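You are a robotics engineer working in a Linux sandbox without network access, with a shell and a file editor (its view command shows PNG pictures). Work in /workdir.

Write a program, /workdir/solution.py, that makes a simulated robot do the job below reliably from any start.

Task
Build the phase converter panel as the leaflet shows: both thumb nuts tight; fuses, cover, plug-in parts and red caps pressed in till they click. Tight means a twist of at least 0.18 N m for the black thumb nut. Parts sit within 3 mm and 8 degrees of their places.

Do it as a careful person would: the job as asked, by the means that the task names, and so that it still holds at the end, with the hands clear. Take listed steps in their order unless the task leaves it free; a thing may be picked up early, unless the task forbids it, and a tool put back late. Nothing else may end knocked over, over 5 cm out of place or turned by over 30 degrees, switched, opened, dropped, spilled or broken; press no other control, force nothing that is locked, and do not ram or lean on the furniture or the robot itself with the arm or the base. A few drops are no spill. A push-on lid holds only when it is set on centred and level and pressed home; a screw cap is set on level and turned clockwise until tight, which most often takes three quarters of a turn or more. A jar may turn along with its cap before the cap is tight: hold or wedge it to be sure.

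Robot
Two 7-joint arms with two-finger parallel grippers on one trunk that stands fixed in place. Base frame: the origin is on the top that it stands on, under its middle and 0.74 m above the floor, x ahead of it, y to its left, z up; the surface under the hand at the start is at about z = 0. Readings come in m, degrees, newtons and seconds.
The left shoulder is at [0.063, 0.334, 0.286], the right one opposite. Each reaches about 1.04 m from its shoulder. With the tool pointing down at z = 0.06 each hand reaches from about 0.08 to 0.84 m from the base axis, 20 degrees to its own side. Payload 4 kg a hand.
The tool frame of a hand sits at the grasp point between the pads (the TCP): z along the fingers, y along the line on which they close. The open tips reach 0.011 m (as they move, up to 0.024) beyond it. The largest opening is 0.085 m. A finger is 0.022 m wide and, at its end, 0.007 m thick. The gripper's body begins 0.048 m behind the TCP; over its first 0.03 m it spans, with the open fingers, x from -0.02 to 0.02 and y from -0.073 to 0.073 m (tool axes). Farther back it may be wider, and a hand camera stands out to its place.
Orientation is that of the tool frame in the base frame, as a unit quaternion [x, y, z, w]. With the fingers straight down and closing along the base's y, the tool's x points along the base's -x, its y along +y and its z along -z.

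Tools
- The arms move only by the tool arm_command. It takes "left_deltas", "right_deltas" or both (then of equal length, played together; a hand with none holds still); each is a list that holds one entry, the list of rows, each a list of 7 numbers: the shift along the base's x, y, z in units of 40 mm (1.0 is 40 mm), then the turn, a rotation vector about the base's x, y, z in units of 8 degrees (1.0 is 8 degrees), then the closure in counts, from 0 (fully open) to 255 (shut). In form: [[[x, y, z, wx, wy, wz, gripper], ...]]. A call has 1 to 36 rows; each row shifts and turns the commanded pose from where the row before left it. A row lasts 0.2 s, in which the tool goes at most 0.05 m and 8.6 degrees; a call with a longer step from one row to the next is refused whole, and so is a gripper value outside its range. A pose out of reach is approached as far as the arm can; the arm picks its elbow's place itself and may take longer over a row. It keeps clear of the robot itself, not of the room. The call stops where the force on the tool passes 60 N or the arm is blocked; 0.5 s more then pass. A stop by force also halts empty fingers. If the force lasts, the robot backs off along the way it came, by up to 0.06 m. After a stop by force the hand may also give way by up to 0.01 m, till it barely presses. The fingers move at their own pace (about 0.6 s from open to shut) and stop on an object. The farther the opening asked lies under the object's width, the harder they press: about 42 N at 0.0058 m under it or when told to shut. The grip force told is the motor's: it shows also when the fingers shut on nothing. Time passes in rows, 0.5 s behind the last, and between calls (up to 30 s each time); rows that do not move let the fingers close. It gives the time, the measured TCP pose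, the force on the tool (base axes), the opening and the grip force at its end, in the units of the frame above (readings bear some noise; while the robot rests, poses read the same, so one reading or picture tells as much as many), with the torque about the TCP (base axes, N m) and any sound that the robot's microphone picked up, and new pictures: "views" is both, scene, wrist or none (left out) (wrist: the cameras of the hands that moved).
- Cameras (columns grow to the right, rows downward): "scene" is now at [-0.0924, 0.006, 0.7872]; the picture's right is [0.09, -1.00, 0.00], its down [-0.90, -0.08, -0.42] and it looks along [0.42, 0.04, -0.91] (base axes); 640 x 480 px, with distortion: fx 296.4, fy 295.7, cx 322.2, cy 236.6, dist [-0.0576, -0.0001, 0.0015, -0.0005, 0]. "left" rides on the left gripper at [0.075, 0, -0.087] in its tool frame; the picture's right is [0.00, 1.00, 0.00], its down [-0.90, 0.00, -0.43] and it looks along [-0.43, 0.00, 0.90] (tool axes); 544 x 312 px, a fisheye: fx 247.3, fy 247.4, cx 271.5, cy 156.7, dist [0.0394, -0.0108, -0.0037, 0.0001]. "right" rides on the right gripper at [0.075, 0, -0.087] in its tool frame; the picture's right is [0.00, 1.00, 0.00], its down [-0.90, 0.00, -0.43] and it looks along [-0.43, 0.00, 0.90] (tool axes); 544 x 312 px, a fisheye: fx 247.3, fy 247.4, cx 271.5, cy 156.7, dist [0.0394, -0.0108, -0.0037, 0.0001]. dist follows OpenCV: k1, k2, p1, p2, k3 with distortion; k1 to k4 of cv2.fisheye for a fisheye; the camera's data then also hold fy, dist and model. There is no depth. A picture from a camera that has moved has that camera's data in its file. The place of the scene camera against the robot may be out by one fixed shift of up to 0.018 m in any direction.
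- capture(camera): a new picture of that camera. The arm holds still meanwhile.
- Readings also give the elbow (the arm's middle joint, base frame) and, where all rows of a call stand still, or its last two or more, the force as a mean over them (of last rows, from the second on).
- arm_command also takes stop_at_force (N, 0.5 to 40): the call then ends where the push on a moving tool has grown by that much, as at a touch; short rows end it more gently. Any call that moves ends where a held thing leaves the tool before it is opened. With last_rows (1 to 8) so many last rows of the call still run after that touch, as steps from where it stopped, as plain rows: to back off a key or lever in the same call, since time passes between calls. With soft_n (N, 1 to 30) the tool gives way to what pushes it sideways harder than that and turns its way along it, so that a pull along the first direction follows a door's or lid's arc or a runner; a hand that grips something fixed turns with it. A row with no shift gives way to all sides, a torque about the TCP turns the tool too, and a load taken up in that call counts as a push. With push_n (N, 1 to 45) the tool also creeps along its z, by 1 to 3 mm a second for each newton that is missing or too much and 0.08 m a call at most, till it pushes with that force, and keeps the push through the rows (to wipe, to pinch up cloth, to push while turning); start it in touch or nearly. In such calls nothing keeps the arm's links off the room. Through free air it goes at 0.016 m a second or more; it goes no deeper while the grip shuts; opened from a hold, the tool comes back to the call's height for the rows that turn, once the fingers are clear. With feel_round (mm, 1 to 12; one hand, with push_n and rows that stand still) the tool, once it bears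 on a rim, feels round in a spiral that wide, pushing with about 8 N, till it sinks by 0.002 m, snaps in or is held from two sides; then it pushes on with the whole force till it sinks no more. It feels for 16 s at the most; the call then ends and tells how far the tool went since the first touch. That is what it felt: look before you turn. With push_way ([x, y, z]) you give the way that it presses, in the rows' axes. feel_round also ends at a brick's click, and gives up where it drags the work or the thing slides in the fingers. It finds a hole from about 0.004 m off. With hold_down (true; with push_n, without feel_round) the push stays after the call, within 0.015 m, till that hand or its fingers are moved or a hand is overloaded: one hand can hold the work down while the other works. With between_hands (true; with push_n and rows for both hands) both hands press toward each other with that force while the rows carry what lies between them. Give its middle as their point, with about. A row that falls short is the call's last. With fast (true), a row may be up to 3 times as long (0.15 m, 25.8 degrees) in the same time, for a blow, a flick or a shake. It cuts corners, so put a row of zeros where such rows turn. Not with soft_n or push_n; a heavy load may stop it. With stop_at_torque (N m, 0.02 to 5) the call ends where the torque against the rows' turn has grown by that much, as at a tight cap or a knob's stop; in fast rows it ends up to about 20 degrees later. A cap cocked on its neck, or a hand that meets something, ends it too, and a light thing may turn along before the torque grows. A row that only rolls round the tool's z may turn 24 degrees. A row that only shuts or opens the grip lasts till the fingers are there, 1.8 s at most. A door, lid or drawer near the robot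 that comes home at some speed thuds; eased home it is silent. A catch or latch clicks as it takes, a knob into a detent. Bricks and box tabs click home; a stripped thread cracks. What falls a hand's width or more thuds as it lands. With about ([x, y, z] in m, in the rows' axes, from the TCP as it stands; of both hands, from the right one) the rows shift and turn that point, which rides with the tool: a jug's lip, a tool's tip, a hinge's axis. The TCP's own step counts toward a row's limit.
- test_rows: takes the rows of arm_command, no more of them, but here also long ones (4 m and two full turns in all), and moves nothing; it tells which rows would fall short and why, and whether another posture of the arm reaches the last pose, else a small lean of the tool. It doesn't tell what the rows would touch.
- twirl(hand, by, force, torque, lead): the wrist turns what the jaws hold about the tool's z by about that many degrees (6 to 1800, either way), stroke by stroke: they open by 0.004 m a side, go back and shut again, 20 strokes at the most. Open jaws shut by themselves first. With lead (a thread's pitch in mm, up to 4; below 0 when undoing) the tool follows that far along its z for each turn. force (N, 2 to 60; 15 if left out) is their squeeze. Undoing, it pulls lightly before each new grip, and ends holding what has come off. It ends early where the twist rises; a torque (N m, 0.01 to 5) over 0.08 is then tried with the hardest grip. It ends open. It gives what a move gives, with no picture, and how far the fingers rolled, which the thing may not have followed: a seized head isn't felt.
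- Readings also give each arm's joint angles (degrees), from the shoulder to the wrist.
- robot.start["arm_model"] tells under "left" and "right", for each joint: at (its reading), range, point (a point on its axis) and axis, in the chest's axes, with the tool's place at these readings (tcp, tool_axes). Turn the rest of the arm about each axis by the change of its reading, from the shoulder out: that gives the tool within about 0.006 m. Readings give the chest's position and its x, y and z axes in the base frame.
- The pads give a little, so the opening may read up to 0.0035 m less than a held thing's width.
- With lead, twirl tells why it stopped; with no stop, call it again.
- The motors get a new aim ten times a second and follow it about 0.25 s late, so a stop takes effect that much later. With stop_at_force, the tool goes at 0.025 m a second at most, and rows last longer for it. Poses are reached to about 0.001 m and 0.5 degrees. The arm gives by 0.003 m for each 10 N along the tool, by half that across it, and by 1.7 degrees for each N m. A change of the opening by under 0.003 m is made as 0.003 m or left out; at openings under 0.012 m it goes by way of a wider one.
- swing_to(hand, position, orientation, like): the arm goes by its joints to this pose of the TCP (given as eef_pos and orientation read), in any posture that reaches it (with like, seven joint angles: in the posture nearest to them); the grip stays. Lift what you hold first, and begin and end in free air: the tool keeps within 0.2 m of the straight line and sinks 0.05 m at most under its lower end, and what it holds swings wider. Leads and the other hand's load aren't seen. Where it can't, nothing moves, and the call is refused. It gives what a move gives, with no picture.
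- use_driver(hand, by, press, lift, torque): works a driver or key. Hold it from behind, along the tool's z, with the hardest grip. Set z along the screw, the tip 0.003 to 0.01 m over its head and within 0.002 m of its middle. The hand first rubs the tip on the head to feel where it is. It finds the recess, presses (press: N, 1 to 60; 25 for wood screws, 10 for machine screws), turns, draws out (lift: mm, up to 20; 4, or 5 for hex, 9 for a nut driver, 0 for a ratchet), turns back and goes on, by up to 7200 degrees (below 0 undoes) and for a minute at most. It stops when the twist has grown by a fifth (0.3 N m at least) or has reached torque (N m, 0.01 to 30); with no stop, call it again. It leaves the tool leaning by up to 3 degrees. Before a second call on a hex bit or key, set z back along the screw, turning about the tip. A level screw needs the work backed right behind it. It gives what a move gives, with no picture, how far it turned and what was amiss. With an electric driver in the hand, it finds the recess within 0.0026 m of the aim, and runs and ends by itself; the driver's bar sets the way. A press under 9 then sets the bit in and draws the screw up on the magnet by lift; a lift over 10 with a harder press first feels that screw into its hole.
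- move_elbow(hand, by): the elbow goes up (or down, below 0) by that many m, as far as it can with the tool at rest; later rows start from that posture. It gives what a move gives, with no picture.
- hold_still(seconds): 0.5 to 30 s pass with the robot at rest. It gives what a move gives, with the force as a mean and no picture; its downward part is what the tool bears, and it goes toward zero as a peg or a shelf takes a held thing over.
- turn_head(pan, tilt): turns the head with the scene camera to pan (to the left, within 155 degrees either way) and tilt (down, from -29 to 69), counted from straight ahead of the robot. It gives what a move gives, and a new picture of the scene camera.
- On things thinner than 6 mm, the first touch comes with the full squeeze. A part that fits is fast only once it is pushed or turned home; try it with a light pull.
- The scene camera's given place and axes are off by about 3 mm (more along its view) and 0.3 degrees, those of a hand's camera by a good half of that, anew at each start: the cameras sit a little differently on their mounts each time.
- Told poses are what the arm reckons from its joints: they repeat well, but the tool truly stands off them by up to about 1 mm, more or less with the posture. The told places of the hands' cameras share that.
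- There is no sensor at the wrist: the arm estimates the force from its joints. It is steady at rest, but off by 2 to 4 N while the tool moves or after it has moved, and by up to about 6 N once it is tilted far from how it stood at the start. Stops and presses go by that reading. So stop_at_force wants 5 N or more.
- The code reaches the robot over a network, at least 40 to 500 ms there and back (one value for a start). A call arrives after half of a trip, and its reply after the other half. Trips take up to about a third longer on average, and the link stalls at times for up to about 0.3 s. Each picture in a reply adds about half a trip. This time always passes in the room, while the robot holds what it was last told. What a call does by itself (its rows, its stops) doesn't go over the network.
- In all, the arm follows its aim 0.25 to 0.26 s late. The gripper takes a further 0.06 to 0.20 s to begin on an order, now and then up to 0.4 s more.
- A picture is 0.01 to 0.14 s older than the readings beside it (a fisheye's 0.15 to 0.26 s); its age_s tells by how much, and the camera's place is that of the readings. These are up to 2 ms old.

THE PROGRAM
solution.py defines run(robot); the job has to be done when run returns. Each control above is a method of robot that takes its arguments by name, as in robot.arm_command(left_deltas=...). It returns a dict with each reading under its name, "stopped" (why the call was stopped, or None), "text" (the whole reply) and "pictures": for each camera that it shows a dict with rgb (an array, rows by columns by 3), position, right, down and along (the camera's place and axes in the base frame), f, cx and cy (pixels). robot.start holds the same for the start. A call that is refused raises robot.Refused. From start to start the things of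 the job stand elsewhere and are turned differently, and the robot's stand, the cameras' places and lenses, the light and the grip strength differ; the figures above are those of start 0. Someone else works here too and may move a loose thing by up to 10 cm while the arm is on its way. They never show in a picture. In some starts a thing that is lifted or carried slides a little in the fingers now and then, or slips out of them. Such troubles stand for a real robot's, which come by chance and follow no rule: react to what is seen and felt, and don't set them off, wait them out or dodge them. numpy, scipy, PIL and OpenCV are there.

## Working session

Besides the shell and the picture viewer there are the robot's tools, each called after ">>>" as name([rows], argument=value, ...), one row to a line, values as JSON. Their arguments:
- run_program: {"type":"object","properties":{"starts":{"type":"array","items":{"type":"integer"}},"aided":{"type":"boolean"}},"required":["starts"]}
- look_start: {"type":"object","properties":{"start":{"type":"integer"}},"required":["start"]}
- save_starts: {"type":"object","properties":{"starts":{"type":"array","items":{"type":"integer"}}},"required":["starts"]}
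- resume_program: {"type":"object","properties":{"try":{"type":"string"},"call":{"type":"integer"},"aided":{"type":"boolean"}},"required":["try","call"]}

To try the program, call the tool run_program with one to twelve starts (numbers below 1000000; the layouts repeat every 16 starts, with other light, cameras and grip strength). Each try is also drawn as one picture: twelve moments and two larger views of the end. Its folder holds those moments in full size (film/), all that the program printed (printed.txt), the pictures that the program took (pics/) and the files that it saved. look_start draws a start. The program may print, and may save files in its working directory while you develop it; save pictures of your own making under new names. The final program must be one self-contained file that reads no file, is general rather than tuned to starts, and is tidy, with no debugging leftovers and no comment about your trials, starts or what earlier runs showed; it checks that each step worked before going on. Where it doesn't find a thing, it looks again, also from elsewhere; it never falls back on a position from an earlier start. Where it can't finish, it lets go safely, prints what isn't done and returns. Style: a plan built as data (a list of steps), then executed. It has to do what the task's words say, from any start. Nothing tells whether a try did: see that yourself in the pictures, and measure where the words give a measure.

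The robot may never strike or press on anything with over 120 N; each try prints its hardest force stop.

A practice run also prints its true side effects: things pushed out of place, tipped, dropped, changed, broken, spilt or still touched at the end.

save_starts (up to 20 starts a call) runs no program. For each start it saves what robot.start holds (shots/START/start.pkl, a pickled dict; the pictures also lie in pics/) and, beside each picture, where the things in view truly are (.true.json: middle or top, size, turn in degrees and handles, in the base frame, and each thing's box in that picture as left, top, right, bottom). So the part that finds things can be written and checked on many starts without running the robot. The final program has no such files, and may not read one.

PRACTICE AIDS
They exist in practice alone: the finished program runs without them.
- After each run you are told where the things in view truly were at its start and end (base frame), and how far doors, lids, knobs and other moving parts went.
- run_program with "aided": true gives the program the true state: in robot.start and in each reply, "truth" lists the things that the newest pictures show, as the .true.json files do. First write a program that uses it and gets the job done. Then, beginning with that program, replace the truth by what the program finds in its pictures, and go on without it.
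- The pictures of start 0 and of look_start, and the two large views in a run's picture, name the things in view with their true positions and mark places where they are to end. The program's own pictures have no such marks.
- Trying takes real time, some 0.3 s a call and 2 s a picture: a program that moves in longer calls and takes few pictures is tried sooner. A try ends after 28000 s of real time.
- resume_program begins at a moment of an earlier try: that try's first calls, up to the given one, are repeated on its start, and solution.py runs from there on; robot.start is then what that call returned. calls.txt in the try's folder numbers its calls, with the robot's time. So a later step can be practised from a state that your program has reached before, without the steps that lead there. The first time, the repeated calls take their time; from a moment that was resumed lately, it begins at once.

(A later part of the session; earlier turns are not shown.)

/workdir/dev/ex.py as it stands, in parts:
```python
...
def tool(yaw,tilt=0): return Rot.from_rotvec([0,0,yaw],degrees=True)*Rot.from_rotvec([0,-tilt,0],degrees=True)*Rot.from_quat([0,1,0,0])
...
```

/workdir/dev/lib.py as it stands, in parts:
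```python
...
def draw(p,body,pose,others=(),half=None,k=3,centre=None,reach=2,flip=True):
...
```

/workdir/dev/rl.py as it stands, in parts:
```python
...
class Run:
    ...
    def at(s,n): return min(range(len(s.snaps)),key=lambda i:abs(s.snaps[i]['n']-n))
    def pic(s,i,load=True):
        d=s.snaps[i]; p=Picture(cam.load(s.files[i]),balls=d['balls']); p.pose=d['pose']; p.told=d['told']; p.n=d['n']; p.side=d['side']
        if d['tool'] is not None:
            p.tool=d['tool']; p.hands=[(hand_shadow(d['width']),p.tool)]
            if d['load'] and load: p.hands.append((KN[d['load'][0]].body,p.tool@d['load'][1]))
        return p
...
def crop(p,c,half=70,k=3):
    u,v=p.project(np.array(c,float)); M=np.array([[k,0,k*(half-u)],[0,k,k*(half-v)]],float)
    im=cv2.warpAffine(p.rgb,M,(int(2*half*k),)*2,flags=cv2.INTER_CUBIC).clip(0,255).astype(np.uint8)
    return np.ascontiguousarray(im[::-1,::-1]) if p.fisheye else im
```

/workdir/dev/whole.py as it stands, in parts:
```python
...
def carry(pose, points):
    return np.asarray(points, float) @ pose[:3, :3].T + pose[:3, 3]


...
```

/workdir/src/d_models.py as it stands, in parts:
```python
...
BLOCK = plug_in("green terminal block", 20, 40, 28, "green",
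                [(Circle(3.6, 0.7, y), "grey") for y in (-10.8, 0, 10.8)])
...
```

>>> run_program(starts=[17,28,22,26], aided=true)

```text
start 17: the program ran to its end; ended at 529 s after 201 calls; force stops 0; side effects: pc plug is still touched; picture: runs/020_start17/film.png
truly, at the start (base frame, m): panel chassis middle [0.112, 0.163, 0.056], turned 179.0 degrees; run capacitor middle [0.234, 0.301, 0.044], turned -76.0 degrees; start capacitor middle [0.404, 0.428, 0.044], turned 99.0 degrees; run capacitor middle [0.343, 0.296, 0.044], turned 46.0 degrees; brown clamp strap middle [0.157, 0.394, 0.016], turned -96.0 degrees; red terminal cap middle [0.392, 0.605, 0.009], turned 56.0 degrees; red terminal cap middle [0.362, 0.144, 0.009], turned 177.0 degrees; red terminal cap middle [0.537, 0.461, 0.009], turned -103.0 degrees; black thumb nut middle [0.308, -0.127, 0.008], turned -108.0 degrees; black thumb nut middle [0.35, 0.095, 0.008], turned 119.0 degrees; white contactor middle [0.403, 0.018, 0.022], turned 74.0 degrees; blue start relay middle [0.511, -0.148, 0.017], turned 111.0 degrees; green terminal block middle [0.435, -0.082, 0.01], turned -41.0 degrees; cartridge fuse middle [0.4, -0.174, 0.007], turned -38.0 degrees; cartridge fuse middle [0.307, -0.254, 0.007], turned -109.0 degrees; cartridge fuse middle [0.508, -0.218, 0.007], turned 139.0 degrees
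truly, at the end (base frame, m): panel chassis middle [0.112, 0.163, 0.056], turned 179.0 degrees; run capacitor middle [0.234, 0.301, 0.044], turned -76.0 degrees; start capacitor middle [0.404, 0.428, 0.044], turned 99.0 degrees; run capacitor middle [0.343, 0.296, 0.044], turned 46.0 degrees; brown clamp strap middle [0.157, 0.394, 0.016], turned -96.0 degrees; red terminal cap middle [0.392, 0.605, 0.009], turned 56.0 degrees; red terminal cap middle [0.362, 0.144, 0.009], turned 177.0 degrees; red terminal cap middle [0.537, 0.461, 0.009], turned -103.0 degrees; black thumb nut middle [0.308, -0.127, 0.008], turned -108.0 degrees; black thumb nut middle [0.35, 0.095, 0.008], turned 119.0 degrees; white contactor middle [0.403, 0.018, 0.022], turned 74.0 degrees; blue start relay middle [0.511, -0.148, 0.017], turned 111.0 degrees; green terminal block middle [0.353, -0.197, 0.112], turned -149.0 degrees; orange fuse cover middle [0.069, 0.204, 0.054], turned -1.0 degrees; fuse cradle middle [0.225, -0.095, 0.008], turned -90.0 degrees; folding rule middle [0.64, -0.37, 0.017], turned 98.0 degrees
seated 4, 29 pictures, 401s real, cpu 33s
[122] Trying again: the fingers did not close on the fuse cover as they should.
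[201] Trying again: there is no place for the green terminal block.
[201] Trying again: there is no place for the green terminal block.
[201] Trying again: there is no place for the green terminal block.
[201] Trying again: there is no place for the green terminal block.
[201] Trying again: there is no place for the green terminal block.
[201] Trying again: there is no place for the green terminal block.
[201] Trying again: there is no place for the green terminal block.
[201] Trying again: there is no place for the green terminal block.
[201] Trying again: there is no place for the green terminal block.
[201] Trying again: there is no place for the green terminal block.
[201] Trying again: there is no place for the green terminal block.
[201] Trying again: there is no place for the green terminal block.
[201] Stopped, because there is no place for the green terminal block. Not done: plug in the terminal block; plug in

start 28: the program ran to its end; ended at 211 s after 67 calls; force stops 0; side effects: pc fuse2 is still touched; picture: runs/020_start28/film.png
truly, at the start (base frame, m): panel chassis middle [0.315, -0.1, 0.056], turned -90.0 degrees; run capacitor middle [0.468, -0.131, 0.044], turned 63.0 degrees; start capacitor middle [0.453, -0.065, 0.044], turned 83.0 degrees; run capacitor middle [0.409, 0.189, 0.044], turned 78.0 degrees; brown clamp strap middle [0.268, 0.186, 0.016], turned -114.0 degrees; red terminal cap middle [0.536, 0.208, 0.009], turned 5.0 degrees; red terminal cap middle [0.426, 0.125, 0.009], turned 151.0 degrees; red terminal cap middle [0.463, 0.066, 0.009], turned 159.0 degrees; black thumb nut middle [0.466, -0.323, 0.008], turned -161.0 degrees; black thumb nut middle [0.086, -0.256, 0.008], turned 95.0 degrees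; white contactor middle [0.488, -0.394, 0.022], turned 55.0 degrees; blue start relay middle [0.409, -0.482, 0.017], turned 14.0 degrees; green terminal block middle [0.48, -0.21, 0.01], turned -76.0 degrees; cartridge fuse middle [0.176, -0.058, 0.007], turned -44.0 degrees; cartridge fuse middle [0.288, -0.502, 0.007], turned 116.0 degrees; cartridge fuse middle [0.285, -0.396, 0.011], turned -58.0 degrees
truly, at the end (base frame, m): panel chassis middle [0.315, -0.1, 0.056], turned -90.0 degrees; run capacitor middle [0.468, -0.131, 0.044], turned 63.0 degrees; start capacitor middle [0.453, -0.065, 0.044], turned 83.0 degrees; run capacitor middle [0.409, 0.189, 0.044], turned 78.0 degrees; brown clamp strap middle [0.268, 0.186, 0.016], turned -114.0 degrees; red terminal cap middle [0.536, 0.208, 0.009], turned 5.0 degrees; red terminal cap middle [0.426, 0.125, 0.009], turned 151.0 degrees; red terminal cap middle [0.463, 0.066, 0.009], turned 159.0 degrees; black thumb nut middle [0.466, -0.323, 0.008], turned -161.0 degrees; black thumb nut middle [0.086, -0.256, 0.008], turned 95.0 degrees; white contactor middle [0.488, -0.394, 0.022], turned 55.0 degrees; blue start relay middle [0.409, -0.482, 0.017], turned 14.0 degrees; green terminal block middle [0.48, -0.21, 0.01], turned -76.0 degrees; cartridge fuse middle [0.275, -0.112, 0.051], turned -90.0 degrees; cartridge fuse middle [0.288, -0.502, 0.007], turned 116.0 degrees; cartridge fuse middle [0.366, -0.573, 0.109], turned -60.0 degrees
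seated 1, 14 pictures, 154s real, cpu 21s
[54] Trying again: the fingers met something on their way to the fuse.
[67] Trying again: there is no place for the fuse.
[67] Trying again: there is no place for the fuse.
[67] Trying again: there is no place for the fuse.
[67] Trying again: there is no place for the fuse.
[67] Trying again: there is no place for the fuse.
[67] Trying again: there is no place for the fuse.
[67] Trying again: there is no place for the fuse.
[67] Trying again: there is no place for the fuse.
[67] Trying again: there is no place for the fuse.
[67] Trying again: there is no place for the fuse.
[67] Trying again: there is no place for the fuse.
[67] Stopped, because there is no place for the fuse. Not done: press in the second fuse; press in the third fuse;

start 22: the program ran to its end; ended at 1693 s after 559 calls; force stops 0; side effects: none; picture: runs/020_start22/film.png
truly, at the start (base frame, m): panel chassis middle [0.29, 0.094, 0.056], turned -96.0 degrees; run capacitor middle [0.462, 0.391, 0.044], turned 54.0 degrees; start capacitor middle [0.485, 0.215, 0.044], turned -50.0 degrees; run capacitor middle [0.528, 0.513, 0.044], turned -17.0 degrees; brown clamp strap middle [0.313, 0.415, 0.016], turned -90.0 degrees; red terminal cap middle [0.149, 0.326, 0.009], turned -106.0 degrees; red terminal cap middle [0.453, 0.147, 0.009], turned 67.0 degrees; red terminal cap middle [0.249, 0.326, 0.009], turned 76.0 degrees; black thumb nut middle [0.441, -0.181, 0.008], turned -4.0 degrees; black thumb nut middle [0.363, -0.12, 0.008], turned -99.0 degrees; white contactor middle [0.451, -0.086, 0.022], turned 70.0 degrees; blue start relay middle [0.359, -0.221, 0.017], turned 126.0 degrees; green terminal block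 middle [0.287, -0.365, 0.01], turned 171.0 degrees; cartridge fuse middle [0.474, 0.021, 0.007], turned -51.0 degrees; cartridge fuse middle [0.138, -0.185, 0.007], turned 176.0 degrees; cartridge fuse middle [0.205, -0.326, 0.007], turned 178.0 degrees
truly, at the end (base frame, m): panel chassis middle [0.29, 0.094, 0.056], turned -96.0 degrees; run capacitor middle [0.341, 0.141, 0.074], turned -179.0 degrees; start capacitor middle [0.336, 0.09, 0.074], turned -56.0 degrees; run capacitor middle [0.331, 0.038, 0.074], turned -22.0 degrees; brown clamp strap middle [0.336, 0.09, 0.1], turned 84.0 degrees; red terminal cap middle [0.331, 0.038, 0.114], turned -175.0 degrees; red terminal cap middle [0.341, 0.141, 0.114], turned 139.0 degrees; red terminal cap middle [0.336, 0.09, 0.114], turned 175.0 degrees; black thumb nut middle [0.325, -0.014, 0.112], turned 174.0 degrees; black thumb nut middle [0.346, 0.193, 0.112], turned -154.0 degrees; white contactor middle [0.262, 0.21, 0.061], turned -96.0 degrees; blue start relay middle [0.255, 0.146, 0.056], turned -96.0 degrees; green terminal block middle [0.238, -0.026, 0.047], turned -95.0 degrees; orange fuse cover middle [0.246, 0.054, 0.054], turned 84.0 degrees; brass foot plate middle [0.08, -0.67, 0.008], turned -90.0 degrees; brass thumb nut middle [0.195, -0.669, 0.007], turned 90.0 degrees
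seated 16, 76 pictures, 1620s real, cpu 44s
[153] Trying again: the fingers did not close on the green terminal block as they should.
[201] Trying again: the blue relay slipped out of the fingers.

start 26: the program ran to its end; ended at 2340 s after 948 calls; force stops 0; side effects: none; picture: runs/020_start26/film.png
truly, at the start (base frame, m): panel chassis middle [0.265, 0.05, 0.056], turned -90.0 degrees; run capacitor middle [0.437, 0.037, 0.044], turned 9.0 degrees; start capacitor middle [0.387, 0.378, 0.044], turned 7.0 degrees; run capacitor middle [0.315, 0.321, 0.044], turned -41.0 degrees; brown clamp strap middle [0.177, 0.375, 0.016], turned -94.0 degrees; red terminal cap middle [0.251, 0.448, 0.009], turned 42.0 degrees; red terminal cap middle [0.459, 0.403, 0.009], turned -156.0 degrees; red terminal cap middle [0.086, 0.14, 0.009], turned 90.0 degrees; black thumb nut middle [0.437, 0.125, 0.008], turned 171.0 degrees; black thumb nut middle [0.374, -0.243, 0.008], turned 74.0 degrees; white contactor middle [0.419, -0.072, 0.022], turned -164.0 degrees; blue start relay middle [0.311, -0.284, 0.017], turned -165.0 degrees; green terminal block middle [0.06, -0.238, 0.01], turned 105.0 degrees; cartridge fuse middle [0.147, -0.281, 0.007], turned -123.0 degrees; cartridge fuse middle [0.534, -0.279, 0.007], turned -120.0 degrees; cartridge fuse middle [0.478, -0.227, 0.007], turned -171.0 degrees
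truly, at the end (base frame, m): panel chassis middle [0.265, 0.05, 0.056], turned -90.0 degrees; run capacitor middle [0.312, 0.102, 0.074], turned 39.0 degrees; start capacitor middle [0.386, 0.375, 0.044], turned 6.0 degrees; run capacitor middle [0.315, 0.321, 0.044], turned -41.0 degrees; brown clamp strap middle [0.177, 0.375, 0.016], turned -94.0 degrees; red terminal cap middle [0.251, 0.448, 0.009], turned 42.0 degrees; red terminal cap middle [0.459, 0.403, 0.009], turned -156.0 degrees; red terminal cap middle [0.086, 0.14, 0.009], turned 90.0 degrees; black thumb nut middle [0.437, 0.125, 0.008], turned 171.0 degrees; black thumb nut middle [0.374, -0.243, 0.008], turned 74.0 degrees; white contactor middle [0.225, 0.162, 0.061], turned -90.0 degrees; blue start relay middle [0.225, 0.098, 0.056], turned -90.0 degrees; green terminal block middle [0.225, -0.075, 0.047], turned -90.0 degrees; orange fuse cover middle [0.225, 0.006, 0.054], turned 90.0 degrees; brass thumb nut middle [0.145, -0.663, 0.007], turned 90.0 degrees; brass thumb nut middle [0.145, -0.719, 0.007], turned 90.0 degrees
seated 8, 200 pictures, 1659s real, cpu 124s
[308] Trying again: the white contactor slipped out of the fingers.
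[420] Trying again: the start capacitor slipped out of the fingers.
[946] Stopped, because the start capacitor is not to be found. Not done: stand the start capacitor in its ring; stan
```

```bash
cd /workdir; sed -n '/== press on the fuse cover/,$p' runs/020_start17/log.txt | grep -v "no place" | cut -c1-170; echo; sed -n '/== press in the second/,$p' runs/020_start28/log.txt | grep -v "no place" | cut -c1-170
```

```text
[107|291] == press on the fuse cover 221s
[107|291]  plan fuse cove ('left', 0, '0.8', 'fuse cove [395,-190,24] up[0, 0, 1] z-136') 0.7s
[107|291]  travel right [116,-645,380] lean 0 q [-80,1,0,92,0,87,90] cost 0.0
[107|291]    path ['[-41,6,1,89,-24,95,-85]', '[-80,1,0,92,0,87,90]'] 0.8s
[112|312]  travel left [201,-257,159] lean 0 q [-85,48,19,62,-15,72,-154] cost 0.8
[116|322]   measure True fuse cove [202,-256,24] up[0, 0, 1] z130 moved [0,0.1,0.1] best 0.77/165 of 5 doubts 0 []
[116|322]  plan fuse cove ('left', 0, '0.8', 'fuse cove [330,-265,23] up[0, 0, 1] z120') 0.2s
[120|330]   down False d[-0.1,0.3,-0.1] r[-0.1,0.1,0.3] F 0.6
[122|333] ## Trying again: the fingers did not close on the fuse cover as they should.
[123|334]  travel left [216,-231,153] lean 0 q [-74,44,0,69,0,67,-134] cost 7.3
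[126|339]   see +fuse cove [168,-308,24] up[0, 0, 1] z90
[126|339]   measure False fuse cove [202,-256,24] up[0, 0, 1] z130 moved [0,0,0] best 0.23/150 of 65 doubts 0 []
[126|339]  plan fuse cove None 4.2s
[126|339]  travel left [229,-273,135] lean 20 q [-65,50,0,64,-22,66,-85] cost 8.3
[128|349]   see -fuse cove [202,-256,24] up[0, 0, 1] z130
[128|349]   measure True fuse cove [168,-308,24] up[0, 0, 1] z125 moved [0.2,0.5,0.1] best 0.86/196 of 3 doubts 0 []
[128|349]  plan fuse cove ('left', 15, '1.0', 'fuse cove [390,-230,23] up[0, 0, 1] z-159') 0.8s
[128|349]  travel left [171,-251,121] lean 15 q [-77,39,0,89,-6,38,-160] cost 1.0
[128|349]    path ['[-48,46,-8,74,-30,62,-154]', '[-77,39,0,89,-6,38,-160]'] 0.2s
[131|358]   measure True fuse cove [168,-308,24] up[0, 0, 1] z120 moved [-0,-0.7,-0.1] best 0.95/189 of 1 doubts 0 []
[131|358]  plan fuse cove ('left', 15, '1.1', 'fuse cove [390,-230,24] up[0, 0, 1] z19') 0.3s
[135|366]   down False d[-0.2,0.3,-0.8] r[-0,0,-0.2] F 0.9
[137|369]   took 70.1 70.4
[137|369]  travel left [341,-258,120] lean 15 q [-71,59,0,47,15,78,75] cost 0.0
[137|369]    path ['[-64,42,-4,57,33,52,-129]', '[-71,59,0,47,15,78,75]'] 0.3s
[141|386]   in hand 0.94 0.96/67 d[-0.3,0.2,0.1] r[0.2,-0.3,0]
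[144|393]   down False d[0.5,-0.5,1.8] r[-0,-0.2,0.1] F 2.9
[147|397]  plan fuse cove ('right', 0, '0.8', 'seat') 0.2s
[147|397]  travel left [116,645,380] lean 0 q [80,1,-0,92,0,87,-90] cost 0.0
[147|397]    path ['[-30,24,-5,76,6,80,71]', '[80,1,-0,92,0,87,-90]'] 0.4s
[150|410]  travel right [390,-230,159] lean 0 q [49,20,-41,118,18,48,147] cost 0.8
[150|410]    path ['[-60,0,-20,80,-0,99,90]', '[52,13,-43,111,11,60,154]', '[49,20,-41,118,18,48,147]'] 0.2s
[156|423]   measure True fuse cove [388,-231,23] up[0, 0, 1] z149 moved [0,0,-0] best 0.84/165 of 3 doubts 0 []
[156|423]  plan fuse cove ('right', 0, '0.8', 'seat') 0.2s
[160|432]   down False d[0.1,-0.2,-0.3] r[0.2,0.1,0.1] F 1.7
[162|435]   took 13.9 14.0
[162|435]  travel right [69,203,189] lean 0 q [89,36,0,78,0,66,90] cost 3.3
[162|435]    path ['[51,15,-43,117,14,53,150]', '[89,36,0,78,0,66,90]'] 0.0s
[165|441]   in hand 0.52 0.52/163 d[-0.2,-0.1,-0.1] r[0.2,-0,-0.4]
[165|441]   chassis 0.78/516 d[-0,-0.2,0] r[0,0,-0.1]
[168|448]    ! arm_command stopped in row 3 (right hand): TOUCH snap 
[168|448]   down True d[0.1,0.7,4.4] r[-0.1,0,0] F -11.9
[168|448]   push True 0.4:-12
[172|453]   seated True 0.66/141 d[0.5,0.1,-0.2] r[-0.2,-0.7,-0.4] chassis 0.81/498 d[-0.1,-0,0] r[0,0,0.1]
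[172|453] ## Done: press on the fuse cover.
[172|453] == plug in the terminal block 337s
[172|453]  travel right [420,-105,139] lean 0 q [32,27,0,105,0,48,152] cost 7.8
[175|460]   measure True green ter [434,-82,10] up[1, 0, 0] z-148 moved [-0.1,-0.6,-0] best 0.82/107 of 13 doubts 0 [('green termin', '[1,-0,0]', 90)]
[175|460]  plan green ter ('left', 42, '0.0', 'green ter [390,-185,14] up[0, 0, 1] z53') 0.6s
[175|460]  travel right [116,-645,380] lean 0 q [-80,1,0,92,0,87,90] cost 0.0
[175|460]    path ['[34,21,-3,100,1,59,150]', '[-80,1,0,80,-0,99,90]', '[-80,1,0,92,0,87,90]'] 0.2s
[179|471]  travel left [359,-129,126] lean 42 q [-78,52,0,75,41,74,-129] cost 0.0
[179|471]    path ['[65,0,15,88,-0,92,-89]', '[-78,49,-0,74,40,77,-127]', '[-78,52,0,75,41,74,-129]'] 0.2s
[185|484]   measure True green ter [436,-83,10] up[1, 0, 0] z-148 moved [1.4,-1.2,-0] best 0.76/95 of 5 doubts 0 [('green termin', '[-1,1,0]', 90)]
[185|484]  plan green ter ('left', 42, '0.0', 'green ter [390,-185,14] up[0, 0, 1] z-39') 0.5s
[189|493]   down False d[0.1,0.3,-0.2] r[0,0,0.2] F 0.4
[191|497]   took 40.1 40.0
[191|497]  travel left [340,-99,135] lean 48 q [-75,33,28,137,26,-40,154] cost 1.0
[191|497]    path ['[-77,47,-1,71,40,81,-124]', '[-76,20,27,134,30,-27,152]', '[-75,33,28,137,26,-40,154]'] 0.1s
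[196|516]   in hand 0.63 0.93/111 d[-0.6,0.2,2.5] r[0,5,0.1]
[196|516]  travel left [372,-187,130] lean 37 q [-42,57,0,59,-36,79,120] cost 0.0
[196|516]    path ['[-78,10,26,132,32,-14,151]', '[-42,52,0,56,-35,86,115]', '[-42,57,0,59,-36,79,120]'] 0.2s
[201|529]   in hand 0.73 0.88/103 d[2.5,0,-5.9] r[0.1,-0.5,-0]

[45|151] == press in the second fuse 102s
[45|151]  plan fuse ('right', 15, '0.8', 'fuse [525,-555,7] up[1, 0, 0] z-0') 0.5s
[45|151]  travel right [306,-392,128] lean 15 q [25,23,-38,126,6,48,137] cost 0.8
[45|151]    path ['[42,10,3,120,1,51,-137]', '[25,23,-38,126,6,48,137]'] 0.1s
[50|171]   measure True fuse [284,-396,7] up[1, 0, 0] z-148 moved [0,0,0] best 0.87/37 of 3 doubts 0 [('cartridge fu', '[1,-0,4]', 10)]
[50|171]  plan fuse ('right', 15, '7.4', 'fuse [345,-585,7] up[1, 0, 0] z-150') 0.4s
[54|180]    ! arm_command stopped in row 4 (right hand): TOUCH None 
[54|180]   down True d[0.3,-0.3,2.6] r[0.2,0.1,-0.2] F 1.4
[54|180] ## Trying again: the fingers met something on their way to the fuse.
[55|182]  plan fuse ('right', 15, '6.6', 'fuse [345,-585,7] up[1, 0, 0] z-150') 0.4s
[55|182]  travel right [304,-383,128] lean 15 q [-2,18,0,127,-11,48,-26] cost 6.6
[58|194]   measure True fuse [280,-399,7] up[1, 0, 0] z32 moved [0.1,0.1,-0] best 0.71/38 of 9 doubts 0 [('cartridge fu', '[4,2,4]', 10)]
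[58|194]  plan fuse ('right', 15, '6.5', 'fuse [345,-585,7] up[1, 0, 0] z30') 0.3s
[62|203]   down False d[-0.9,-0.3,-0.1] r[0.1,0.2,0.1] F 3.1
[64|206]   took 13.7 14.0
[64|206]  travel right [365,-573,128] lean 15 q [-28,29,0,106,-16,53,-48] cost 0.0
[64|206]    path ['[-3,14,1,125,-11,54,-27]', '[-28,29,0,106,-16,53,-48]'] 0.0s
[67|210]   in hand 0.53 0.82/24 d[2.2,0.3,-2.6] r[0.1,3.6,0.3]
```

```bash
cd /workdir; sed -n '/== stand the start/,$p' runs/020_start26/log.txt | cut -c1-170 | head -24;  sed -n '/== stand the start/,$p' runs/020_start26/log.txt | grep "see\|measure" | cut -c1-170 | tail -n +3 | head -20; grep -h -B2 -A4 "left the tool" runs/020_*/log.txt | grep "took\|travel\|left the\|see" | cut -c1-120
```

```text
[409|922] == stand the start capacitor in its ring 676s
[409|922]  plan start cap ('left', 0, '0.1', 'seat') 0.2s
[409|922]  travel right [116,-645,380] lean 0 q [-80,1,0,92,0,87,90] cost 0.0
[411|931]  travel left [386,377,170] lean 0 q [8,14,0,119,0,47,-156] cost 0.1
[414|936]   measure True start cap [387,378,43] up[0, 0, 1] z-160 moved [1.1,0.9,0.1] best 0.86/123 of 9 doubts 0 [('start capaci', '[-0,-0,1]', 0)]
[414|936]  plan start cap ('left', 0, '0.7', 'seat') 0.1s
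[418|944]   down False d[-0.3,-0.5,0.3] r[0.1,-0,-0.1] F -0.3
[420|946]    ! arm_command stopped in row 4 (left hand): the held thing left the tool; the commanded pose is now the measured one None 
[420|946] ## Trying again: the start capacitor slipped out of the fingers.
[421|948]  search [387,378,170]
[421|948]  travel left [396,362,190] lean 22 q [-10,22,0,107,18,66,-140] cost 7.3
[424|951]   see +run capac [387,374,43] up[0, 0, 1] z116
[424|951]  search [335,225,0]
[424|951]  travel left [335,206,190] lean 22 q [-41,18,0,114,18,64,-141] cost 7.4
[426|955]  search [225,555,0]
[426|955]  travel left [234,539,190] lean 22 q [25,5,0,131,29,50,-115] cost 7.6
[428|959]  search [265,125,0]
[428|959]  travel left [265,106,190] lean 22 q [-59,21,0,108,12,70,-155] cost 7.7
[430|964]  search [275,10,0]
[430|964]  travel left [266,-6,190] lean 22 q [-71,29,0,96,17,71,-139] cost 7.3
[432|967]  search [280,-70,0]
[432|967]  travel left [271,-86,190] lean 22 q [-74,38,0,79,16,79,-139] cost 7.3
[434|970]  search [225,170,0]
[434|970]  travel left [252,217,183] lean 0 q [-31,-1,-0,134,0,47,-91] cost 8.5
[424|951]   see +run capac [387,374,43] up[0, 0, 1] z116
[201|529]    ! arm_command stopped in row 5 (left hand): the held thing left the tool; the commanded pose is now the mea
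[202|531]  travel left [439,-171,190] lean 22 q [-43,55,0,45,-21,87,110] cost 7.3
[205|536]   see +blue rela [380,-142,17] up[1, 0, 0] z131
[308|710]    ! arm_command stopped in row 4 (left hand): the held thing left the tool; the commanded pose is now the mea
[309|712]  travel left [402,-63,190] lean 22 q [-54,23,0,105,17,33,-37] cost 7.3
[312|716]   see +white con [412,-91,22] up[1, 0, 0] z90
[420|946]    ! arm_command stopped in row 4 (left hand): the held thing left the tool; the commanded pose is now the mea
[421|948]  travel left [396,362,190] lean 22 q [-10,22,0,107,18,66,-140] cost 7.3
[424|951]   see +run capac [387,374,43] up[0, 0, 1] z116
```

```bash
cd /workdir/dev; python - <<'E'
from lib import *
from rl import *
ims=[]
R=Run(20,17)
for n in (196,201):
    i=R.at(n); p=R.pic(i,False); held=R.snaps[i]['load'][1]; c=carry(p.tool@held,BLOCK.middle)
    ims.append(draw(p,BLOCK.body,p.tool@held,half=70,k=3,centre=c))
R=Run(20,26); i=R.at(424); p=R.pic(i); ims.append(crop(p,[.387,.375,.05],70,3))
R=Run(20,28); i=R.at(50); p=R.pic(i); ims.append(crop(p,[.285,-.396,.01],70,3))
cv2.imwrite('/workdir/pics/a.png',np.hstack(ims)[...,::-1])
E
sed -n 128,170p ../src/b_camera.py
```

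```text
    return cv2.dilate(mask.astype(np.uint8), disc) > 0


class Colours:
    """A picture's colours, taken against those of the bare bench around them."""

    def __init__(self, picture, on_bench):
        logs = np.log(np.maximum(cv2.GaussianBlur(picture.rgb, (0, 0), 0.6), 4))
        red, green, blue = cv2.split(logs)
        values = cv2.merge([red - green, blue - green, np.log(np.exp(logs).mean(axis=2))])
        few = values[::4, ::4][on_bench[::4, ::4]] if on_bench.sum() > 500 else values[::4, ::4].reshape(-1, 3)
        counts, reds, blues = np.histogram2d(few[:, 0], few[:, 1], 30, [(-0.3, 0.3)] * 2)
        row, column = np.unravel_index(cv2.GaussianBlur(counts, (3, 3), 0).argmax(), counts.shape)
        usual = length(few[:, :2] - [reds[row] + 0.01, blues[column] + 0.01])
        values -= np.median(few[usual <= max(0.04, usual.min())], axis=0)
        plain = on_bench & (length(values[..., :2]) < 0.06) & (np.abs(values[..., 2] + 0.1) < 0.35)
        sums = cv2.resize(np.dstack([values * plain[..., None], plain.astype(np.float32)]), None,
                          fx=0.125, fy=0.125, interpolation=cv2.INTER_AREA)
        sums = cv2.resize(cv2.GaussianBlur(sums, (0, 0), 3), plain.shape[::-1])
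        red, blue, self.level = cv2.split(values - sums[..., :3] / (sums[..., 3:] + 0.03))
        self.red, self.blue, self.warmth = red, blue, red - blue
        self.hue, self.chroma = np.degrees(np.arctan2(blue, red)), np.hypot(red, blue)

    def _near(self, hue, spread, chroma, level):
        return (np.abs(self.hue - hue) < spread) & (self.chroma > chroma) & (self.level > level)

    def tint(self, name):
        """The pixels of one of the colours that things are known by."""
        pale = self.chroma < 0.3
        return {
            "red": lambda: self._near(0, 15, 0.45, -1.4),
            "brown": lambda: self._near(-28, 13, 0.24, -1.2),
            "amber": lambda: self._near(-52, 16, 0.5, -1.4) & (self.red > 0.42),
            "wood": lambda: self._near(-62, 16, 0.35, -2.0),
            "yellow": lambda: self._near(-80, 10, 0.45, -0.5),
            "green": lambda: self._near(-144, 20, 0.45, -1.3),
            "blue": lambda: self._near(130, 25, 0.33, -1.4),
            "cream": lambda: pale & (self.warmth > 0.03) & (self.level + 1.5 * np.minimum(self.warmth, 0.12) > 0.27),
            "black": lambda: pale & (self.level < -0.7),
            "bench": lambda: (self.chroma < 0.11) & (np.abs(self.level + 0.15) < 0.45),
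        }[name]()
```

View /workdir/pics/a.png

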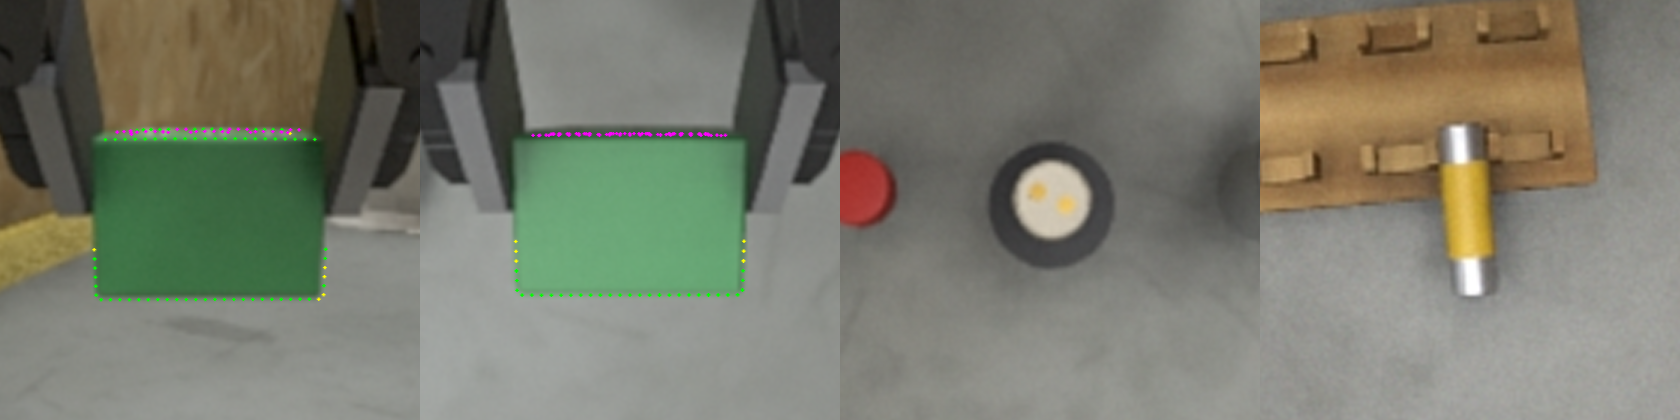

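```bash
cd /workdir; wc -l src/*.py; cat mk.sh rs.sh; cat dev/show.sh; cat src/a_base.py src/b_camera.py
```

```text
   103 src/a_base.py
   170 src/b_camera.py
   158 src/c_solids.py
   246 src/d_models.py
   161 src/e_fit.py
   103 src/f_kinematics.py
   130 src/g_find.py
   293 src/h_world.py
   155 src/i_space.py
   152 src/j_routes.py
   193 src/k_rig.py
   207 src/l_scout.py
   312 src/m_builder.py
    40 src/n_plan.py
  2423 total
#!/bin/bash
cd /workdir; cat src/*.py "$@" > solution.py; python -c "import ast;ast.parse(open('solution.py').read())"
#!/bin/bash
# rs.sh RUNDIR CALL STEPS_DONE [extra]
cd /workdir; echo "_FROM,_CALL,_DONE='$1',$2,$3" > dev/res0.py; ./mk.sh dev/dbg.py dev/res0.py dev/res.py $4
#!/bin/bash
# compact summary of a run's log
for d in /workdir/runs/$1*; do echo "--- $(basename $d)"; awk '/^\[.*== /{split($1,a,/[\[\|\]]/); printf "%s%s:%s@%s", (n++?" ":""), substr($(NF-1),1,4), a[2], a[3]} END{print ""}' $d/log.txt; grep "## [TS]\|REFUSED\|FEEL\|Traceback\|seated False" $d/log.txt | cut -c1-130 | head -${2:-25}; done
"""Builds the phase converter panel as its leaflet shows.

The parts are found by their colours and measured by fitting solid models to the edges in the
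hand cameras' pictures.  The job is the list PLAN at the end of this file: each step takes one
part, sets it in its place on the chassis, makes it fast and checks the result.

Lengths are in metres and angles in degrees.  A pose is a 4 x 4 matrix in the base frame.
"""

from contextlib import suppress
from copy import copy
from dataclasses import dataclass, replace
from functools import cached_property

import cv2
import numpy as np
from scipy.optimize import least_squares
from scipy.spatial import cKDTree
from scipy.spatial.transform import Rotation

MM = 0.001
UP = np.array([0.0, 0.0, 1.0])


class Setback(Exception):
    """A step did not go as meant; it may be tried again after a new look."""


class Unfinished(Exception):
    """The job cannot be taken any further."""


# ---------------------------------------------------------------------------------------------
# Poses
# ---------------------------------------------------------------------------------------------

def shift(x=0.0, y=0.0, z=0.0):
    pose = np.eye(4)
    pose[:3, 3] = x, y, z
    return pose


def turn(x=0.0, y=0.0, z=0.0):
    """The turn by a rotation vector."""
    pose = np.eye(4)
    pose[:3, :3] = Rotation.from_rotvec([x, y, z], degrees=True).as_matrix()
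    return pose


def inverse(pose):
    back = np.eye(4)
    back[:3, :3] = pose[:3, :3].T
    back[:3, 3] = -pose[:3, :3].T @ pose[:3, 3]
    return back


def carry(pose, points):
    return np.asarray(points, float) @ pose[:3, :3].T + pose[:3, 3]


def spot(pose):
    return pose[:3, 3]


def turn_between(first, second):
    """The rotation vector, in base axes, that takes the first pose's axes to the second's."""
    return Rotation.from_matrix(second[:3, :3] @ first[:3, :3].T).as_rotvec(degrees=True)


def length(vectors):
    return np.linalg.norm(vectors, axis=-1)


def unit(vectors):
    return vectors / np.maximum(length(vectors), 1e-12)[..., None]


def angle_between(first, second):
    return np.degrees(np.arccos(np.clip(unit(first) @ unit(second), -1, 1)))


def bearing(vector):
    return np.degrees(np.arctan2(vector[1], vector[0]))


def wrapped(angle):
    return (angle + 180) % 360 - 180


def levelled(pose):
    """The pose of a thing that stands on the bench, without the errors in its height and tilt."""
    return shift(*spot(pose)[:2]) @ turn(z=bearing(pose[:3, 0]))


def hand_down(heading, lean=0.0):
    """A tool that points down and whose camera looks toward the heading; a lean tips it ahead."""
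    return turn(z=heading) @ turn(y=180 - lean)


def twisted(pose, twist, frame):
    """The pose moved by a small shift (m) and turn (radians), given in the axes of a frame."""
    step = shift(*twist[:3]) @ turn(*np.degrees(twist[3:]))
    return frame @ step @ inverse(frame) @ pose


# ---------------------------------------------------------------------------------------------
# Cameras
# ---------------------------------------------------------------------------------------------

GAMMA = 2.2
RING = np.array([[np.cos(angle), np.sin(angle), 0] for angle in np.radians(range(0, 360, 15))])


class Picture:
    """A picture with its camera.  `hands` and `balls` hold what of the robot may hide some of it."""

    def __init__(self, data, hands=(), balls=()):
        self.rgb = np.asarray(data["rgb"])[..., :3].astype(np.float32)
        self.size = np.array(self.rgb.shape[1::-1])
        self.focal = np.array([data["f"], data.get("fy", data["f"])])
        self.centre = np.array([data["cx"], data["cy"]])
        self.dist = np.asarray(data.get("dist", np.zeros(5)), float)
        self.fisheye = data.get("model") == "fisheye"
        self.hands, self.balls = list(hands), balls
        self.told = shift(*data["position"])
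        axes = np.array([data["right"], data["down"], data["along"]], float).T
        self.told[:3, :3] = Rotation.from_matrix(axes).as_matrix()
        self.pose = self.told
        self.brightness = float(np.percentile(self.rgb[::4, ::4].mean(axis=2), 70))
        self.light = cv2.GaussianBlur((self.rgb / self.brightness) ** GAMMA, (0, 0), 0.6)

    def from_place(self, pose):
        """The same picture, with its camera's place put right."""
        picture = copy(self)
        picture.pose = pose
        vars(picture).pop("ground", None)
        return picture

    def _stretch(self, angle):
        return 1 + np.polyval([*self.dist[3::-1], 0], angle ** 2)

    def _warp(self, flat):
        k1, k2, p1, p2, k3 = self.dist
        a, b = flat[..., 0], flat[..., 1]
        r2 = np.minimum(a * a + b * b, 3.0)
        skew = np.stack([2 * p1 * a * b + p2 * (r2 + 2 * a * a),
                         2 * p2 * a * b + p1 * (r2 + 2 * b * b)], axis=-1)
        return flat * (1 + r2 * (k1 + r2 * (k2 + r2 * k3)))[..., None] + skew

    def project(self, points):
        seen = carry(inverse(self.pose), points)
        if self.fisheye:
            angle = np.minimum(np.arctan2(length(seen[..., :2]), seen[..., 2]), 1.6)
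            flat = unit(seen[..., :2]) * (angle * self._stretch(angle))[..., None]
        else:
            flat = self._warp(seen[..., :2] / np.maximum(seen[..., 2:], 1e-3))
        return flat * self.focal + self.centre

    def rays(self, pixels):
        warped = (np.asarray(pixels, float) - self.centre) / self.focal
        if self.fisheye:
            angle = radius = length(warped)
            for _ in range(5):
                angle = radius / self._stretch(angle)
            sideways, ahead = unit(warped) * np.sin(angle)[..., None], np.cos(angle)
        else:
            sideways, ahead = warped, np.ones(warped.shape[:-1])
            for _ in range(12):
                sideways = sideways + warped - self._warp(sideways)
        return unit(np.concatenate([sideways, ahead[..., None]], axis=-1)) @ self.pose[:3, :3].T

    def on_level(self, pixels, height):
        """Where the pixels' rays meet a level plane."""
        rays = self.rays(pixels)
        reach = (height - self.pose[2, 3]) / np.minimum(rays[..., 2], -1e-3)
        return spot(self.pose) + rays * reach[..., None]

    def shows(self, pixels, margin=2):
        inside = np.all((pixels >= margin) & (pixels <= self.size - 1 - margin), axis=-1)
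        if self.fisheye:
            inside &= length(pixels - self.centre) < self.size[0] / 2 - 4 - margin
        return inside

    def silhouette(self, scene=(), balls=(), grow=0):
        """The pixels that (body, pose) pairs and (x, y, z, radius) balls cover."""
        eye = spot(self.pose)
        shapes = [carry(pose, prism.hull) for body, pose in scene for prism in body]
        shapes += [ball[:3] + ball[3] * unit(np.cross(ball[:3] - eye, RING @ self.pose[:3, :3].T))
                   for ball in balls if length(ball[:3] - eye) > 3 * ball[3]]
        mask = np.zeros(self.rgb.shape[:2], np.uint8)
        for points in shapes:
            points = points[unit(points - eye) @ self.pose[:3, 2] > 0.1]
            if len(points) > 2:
                corners = np.round(self.project(points) * 8).astype(np.int32)
                cv2.fillConvexPoly(mask, cv2.convexHull(corners), 1, shift=3)
        return grown(mask, grow)

    def read_at(self, image, points):
        """An image's values where points show in it; 0 for those out of view."""
        pixels = self.project(points)
        shown = self.shows(pixels) & ((points - spot(self.pose)) @ self.pose[:3, 2] > 0)
        column, row = np.moveaxis(np.round(pixels * shown[..., None]).astype(int), -1, 0)
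        return image[row, column] * shown

    @cached_property
    def pixels(self):
        return np.dstack(np.meshgrid(*map(np.arange, self.size))).astype(float)

    @cached_property
    def ground(self):
        """For each pixel the point of the bench's plane that it shows."""
        few = cv2.resize(self.pixels, None, fx=0.25, fy=0.25, interpolation=cv2.INTER_AREA)
        return cv2.resize(np.clip(self.on_level(few, 0.0), -5, 5), tuple(self.size))

    def scale_at(self, point):
        """Metres to a pixel."""
        return length(point - spot(self.pose)) / self.focal[0]


def sample(image, pixels):
    """The image's values at any array of pixel positions."""
    flat = np.asarray(pixels, np.float32).reshape(-1, 2)
    padded = np.concatenate([flat, np.zeros((256 - len(flat) % 256, 2), np.float32)])
    values = cv2.remap(image, padded.reshape(-1, 256, 2), None, cv2.INTER_LINEAR)
    values = values.reshape(len(padded), *image.shape[2:])[:len(flat)]
    return values.reshape(*np.shape(pixels)[:-1], *image.shape[2:])


def grown(mask, pixels):
    disc = cv2.getStructuringElement(cv2.MORPH_ELLIPSE, (2 * pixels + 1,) * 2)
    return cv2.dilate(mask.astype(np.uint8), disc) > 0


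class Colours:
    """A picture's colours, taken against those of the bare bench around them."""

    def __init__(self, picture, on_bench):
        logs = np.log(np.maximum(cv2.GaussianBlur(picture.rgb, (0, 0), 0.6), 4))
        red, green, blue = cv2.split(logs)
        values = cv2.merge([red - green, blue - green, np.log(np.exp(logs).mean(axis=2))])
        few = values[::4, ::4][on_bench[::4, ::4]] if on_bench.sum() > 500 else values[::4, ::4].reshape(-1, 3)
        counts, reds, blues = np.histogram2d(few[:, 0], few[:, 1], 30, [(-0.3, 0.3)] * 2)
        row, column = np.unravel_index(cv2.GaussianBlur(counts, (3, 3), 0).argmax(), counts.shape)
        usual = length(few[:, :2] - [reds[row] + 0.01, blues[column] + 0.01])
        values -= np.median(few[usual <= max(0.04, usual.min())], axis=0)
        plain = on_bench & (length(values[..., :2]) < 0.06) & (np.abs(values[..., 2] + 0.1) < 0.35)
        sums = cv2.resize(np.dstack([values * plain[..., None], plain.astype(np.float32)]), None,
                          fx=0.125, fy=0.125, interpolation=cv2.INTER_AREA)
        sums = cv2.resize(cv2.GaussianBlur(sums, (0, 0), 3), plain.shape[::-1])
        red, blue, self.level = cv2.split(values - sums[..., :3] / (sums[..., 3:] + 0.03))
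        self.red, self.blue, self.warmth = red, blue, red - blue
        self.hue, self.chroma = np.degrees(np.arctan2(blue, red)), np.hypot(red, blue)

    def _near(self, hue, spread, chroma, level):
        return (np.abs(self.hue - hue) < spread) & (self.chroma > chroma) & (self.level > level)

    def tint(self, name):
        """The pixels of one of the colours that things are known by."""
        pale = self.chroma < 0.3
        return {
            "red": lambda: self._near(0, 15, 0.45, -1.4),
            "brown": lambda: self._near(-28, 13, 0.24, -1.2),
            "amber": lambda: self._near(-52, 16, 0.5, -1.4) & (self.red > 0.42),
            "wood": lambda: self._near(-62, 16, 0.35, -2.0),
            "yellow": lambda: self._near(-80, 10, 0.45, -0.5),
            "green": lambda: self._near(-144, 20, 0.45, -1.3),
            "blue": lambda: self._near(130, 25, 0.33, -1.4),
            "cream": lambda: pale & (self.warmth > 0.03) & (self.level + 1.5 * np.minimum(self.warmth, 0.12) > 0.27),
            "black": lambda: pale & (self.level < -0.7),
            "bench": lambda: (self.chroma < 0.11) & (np.abs(self.level + 0.15) < 0.45),
        }[name]()
```

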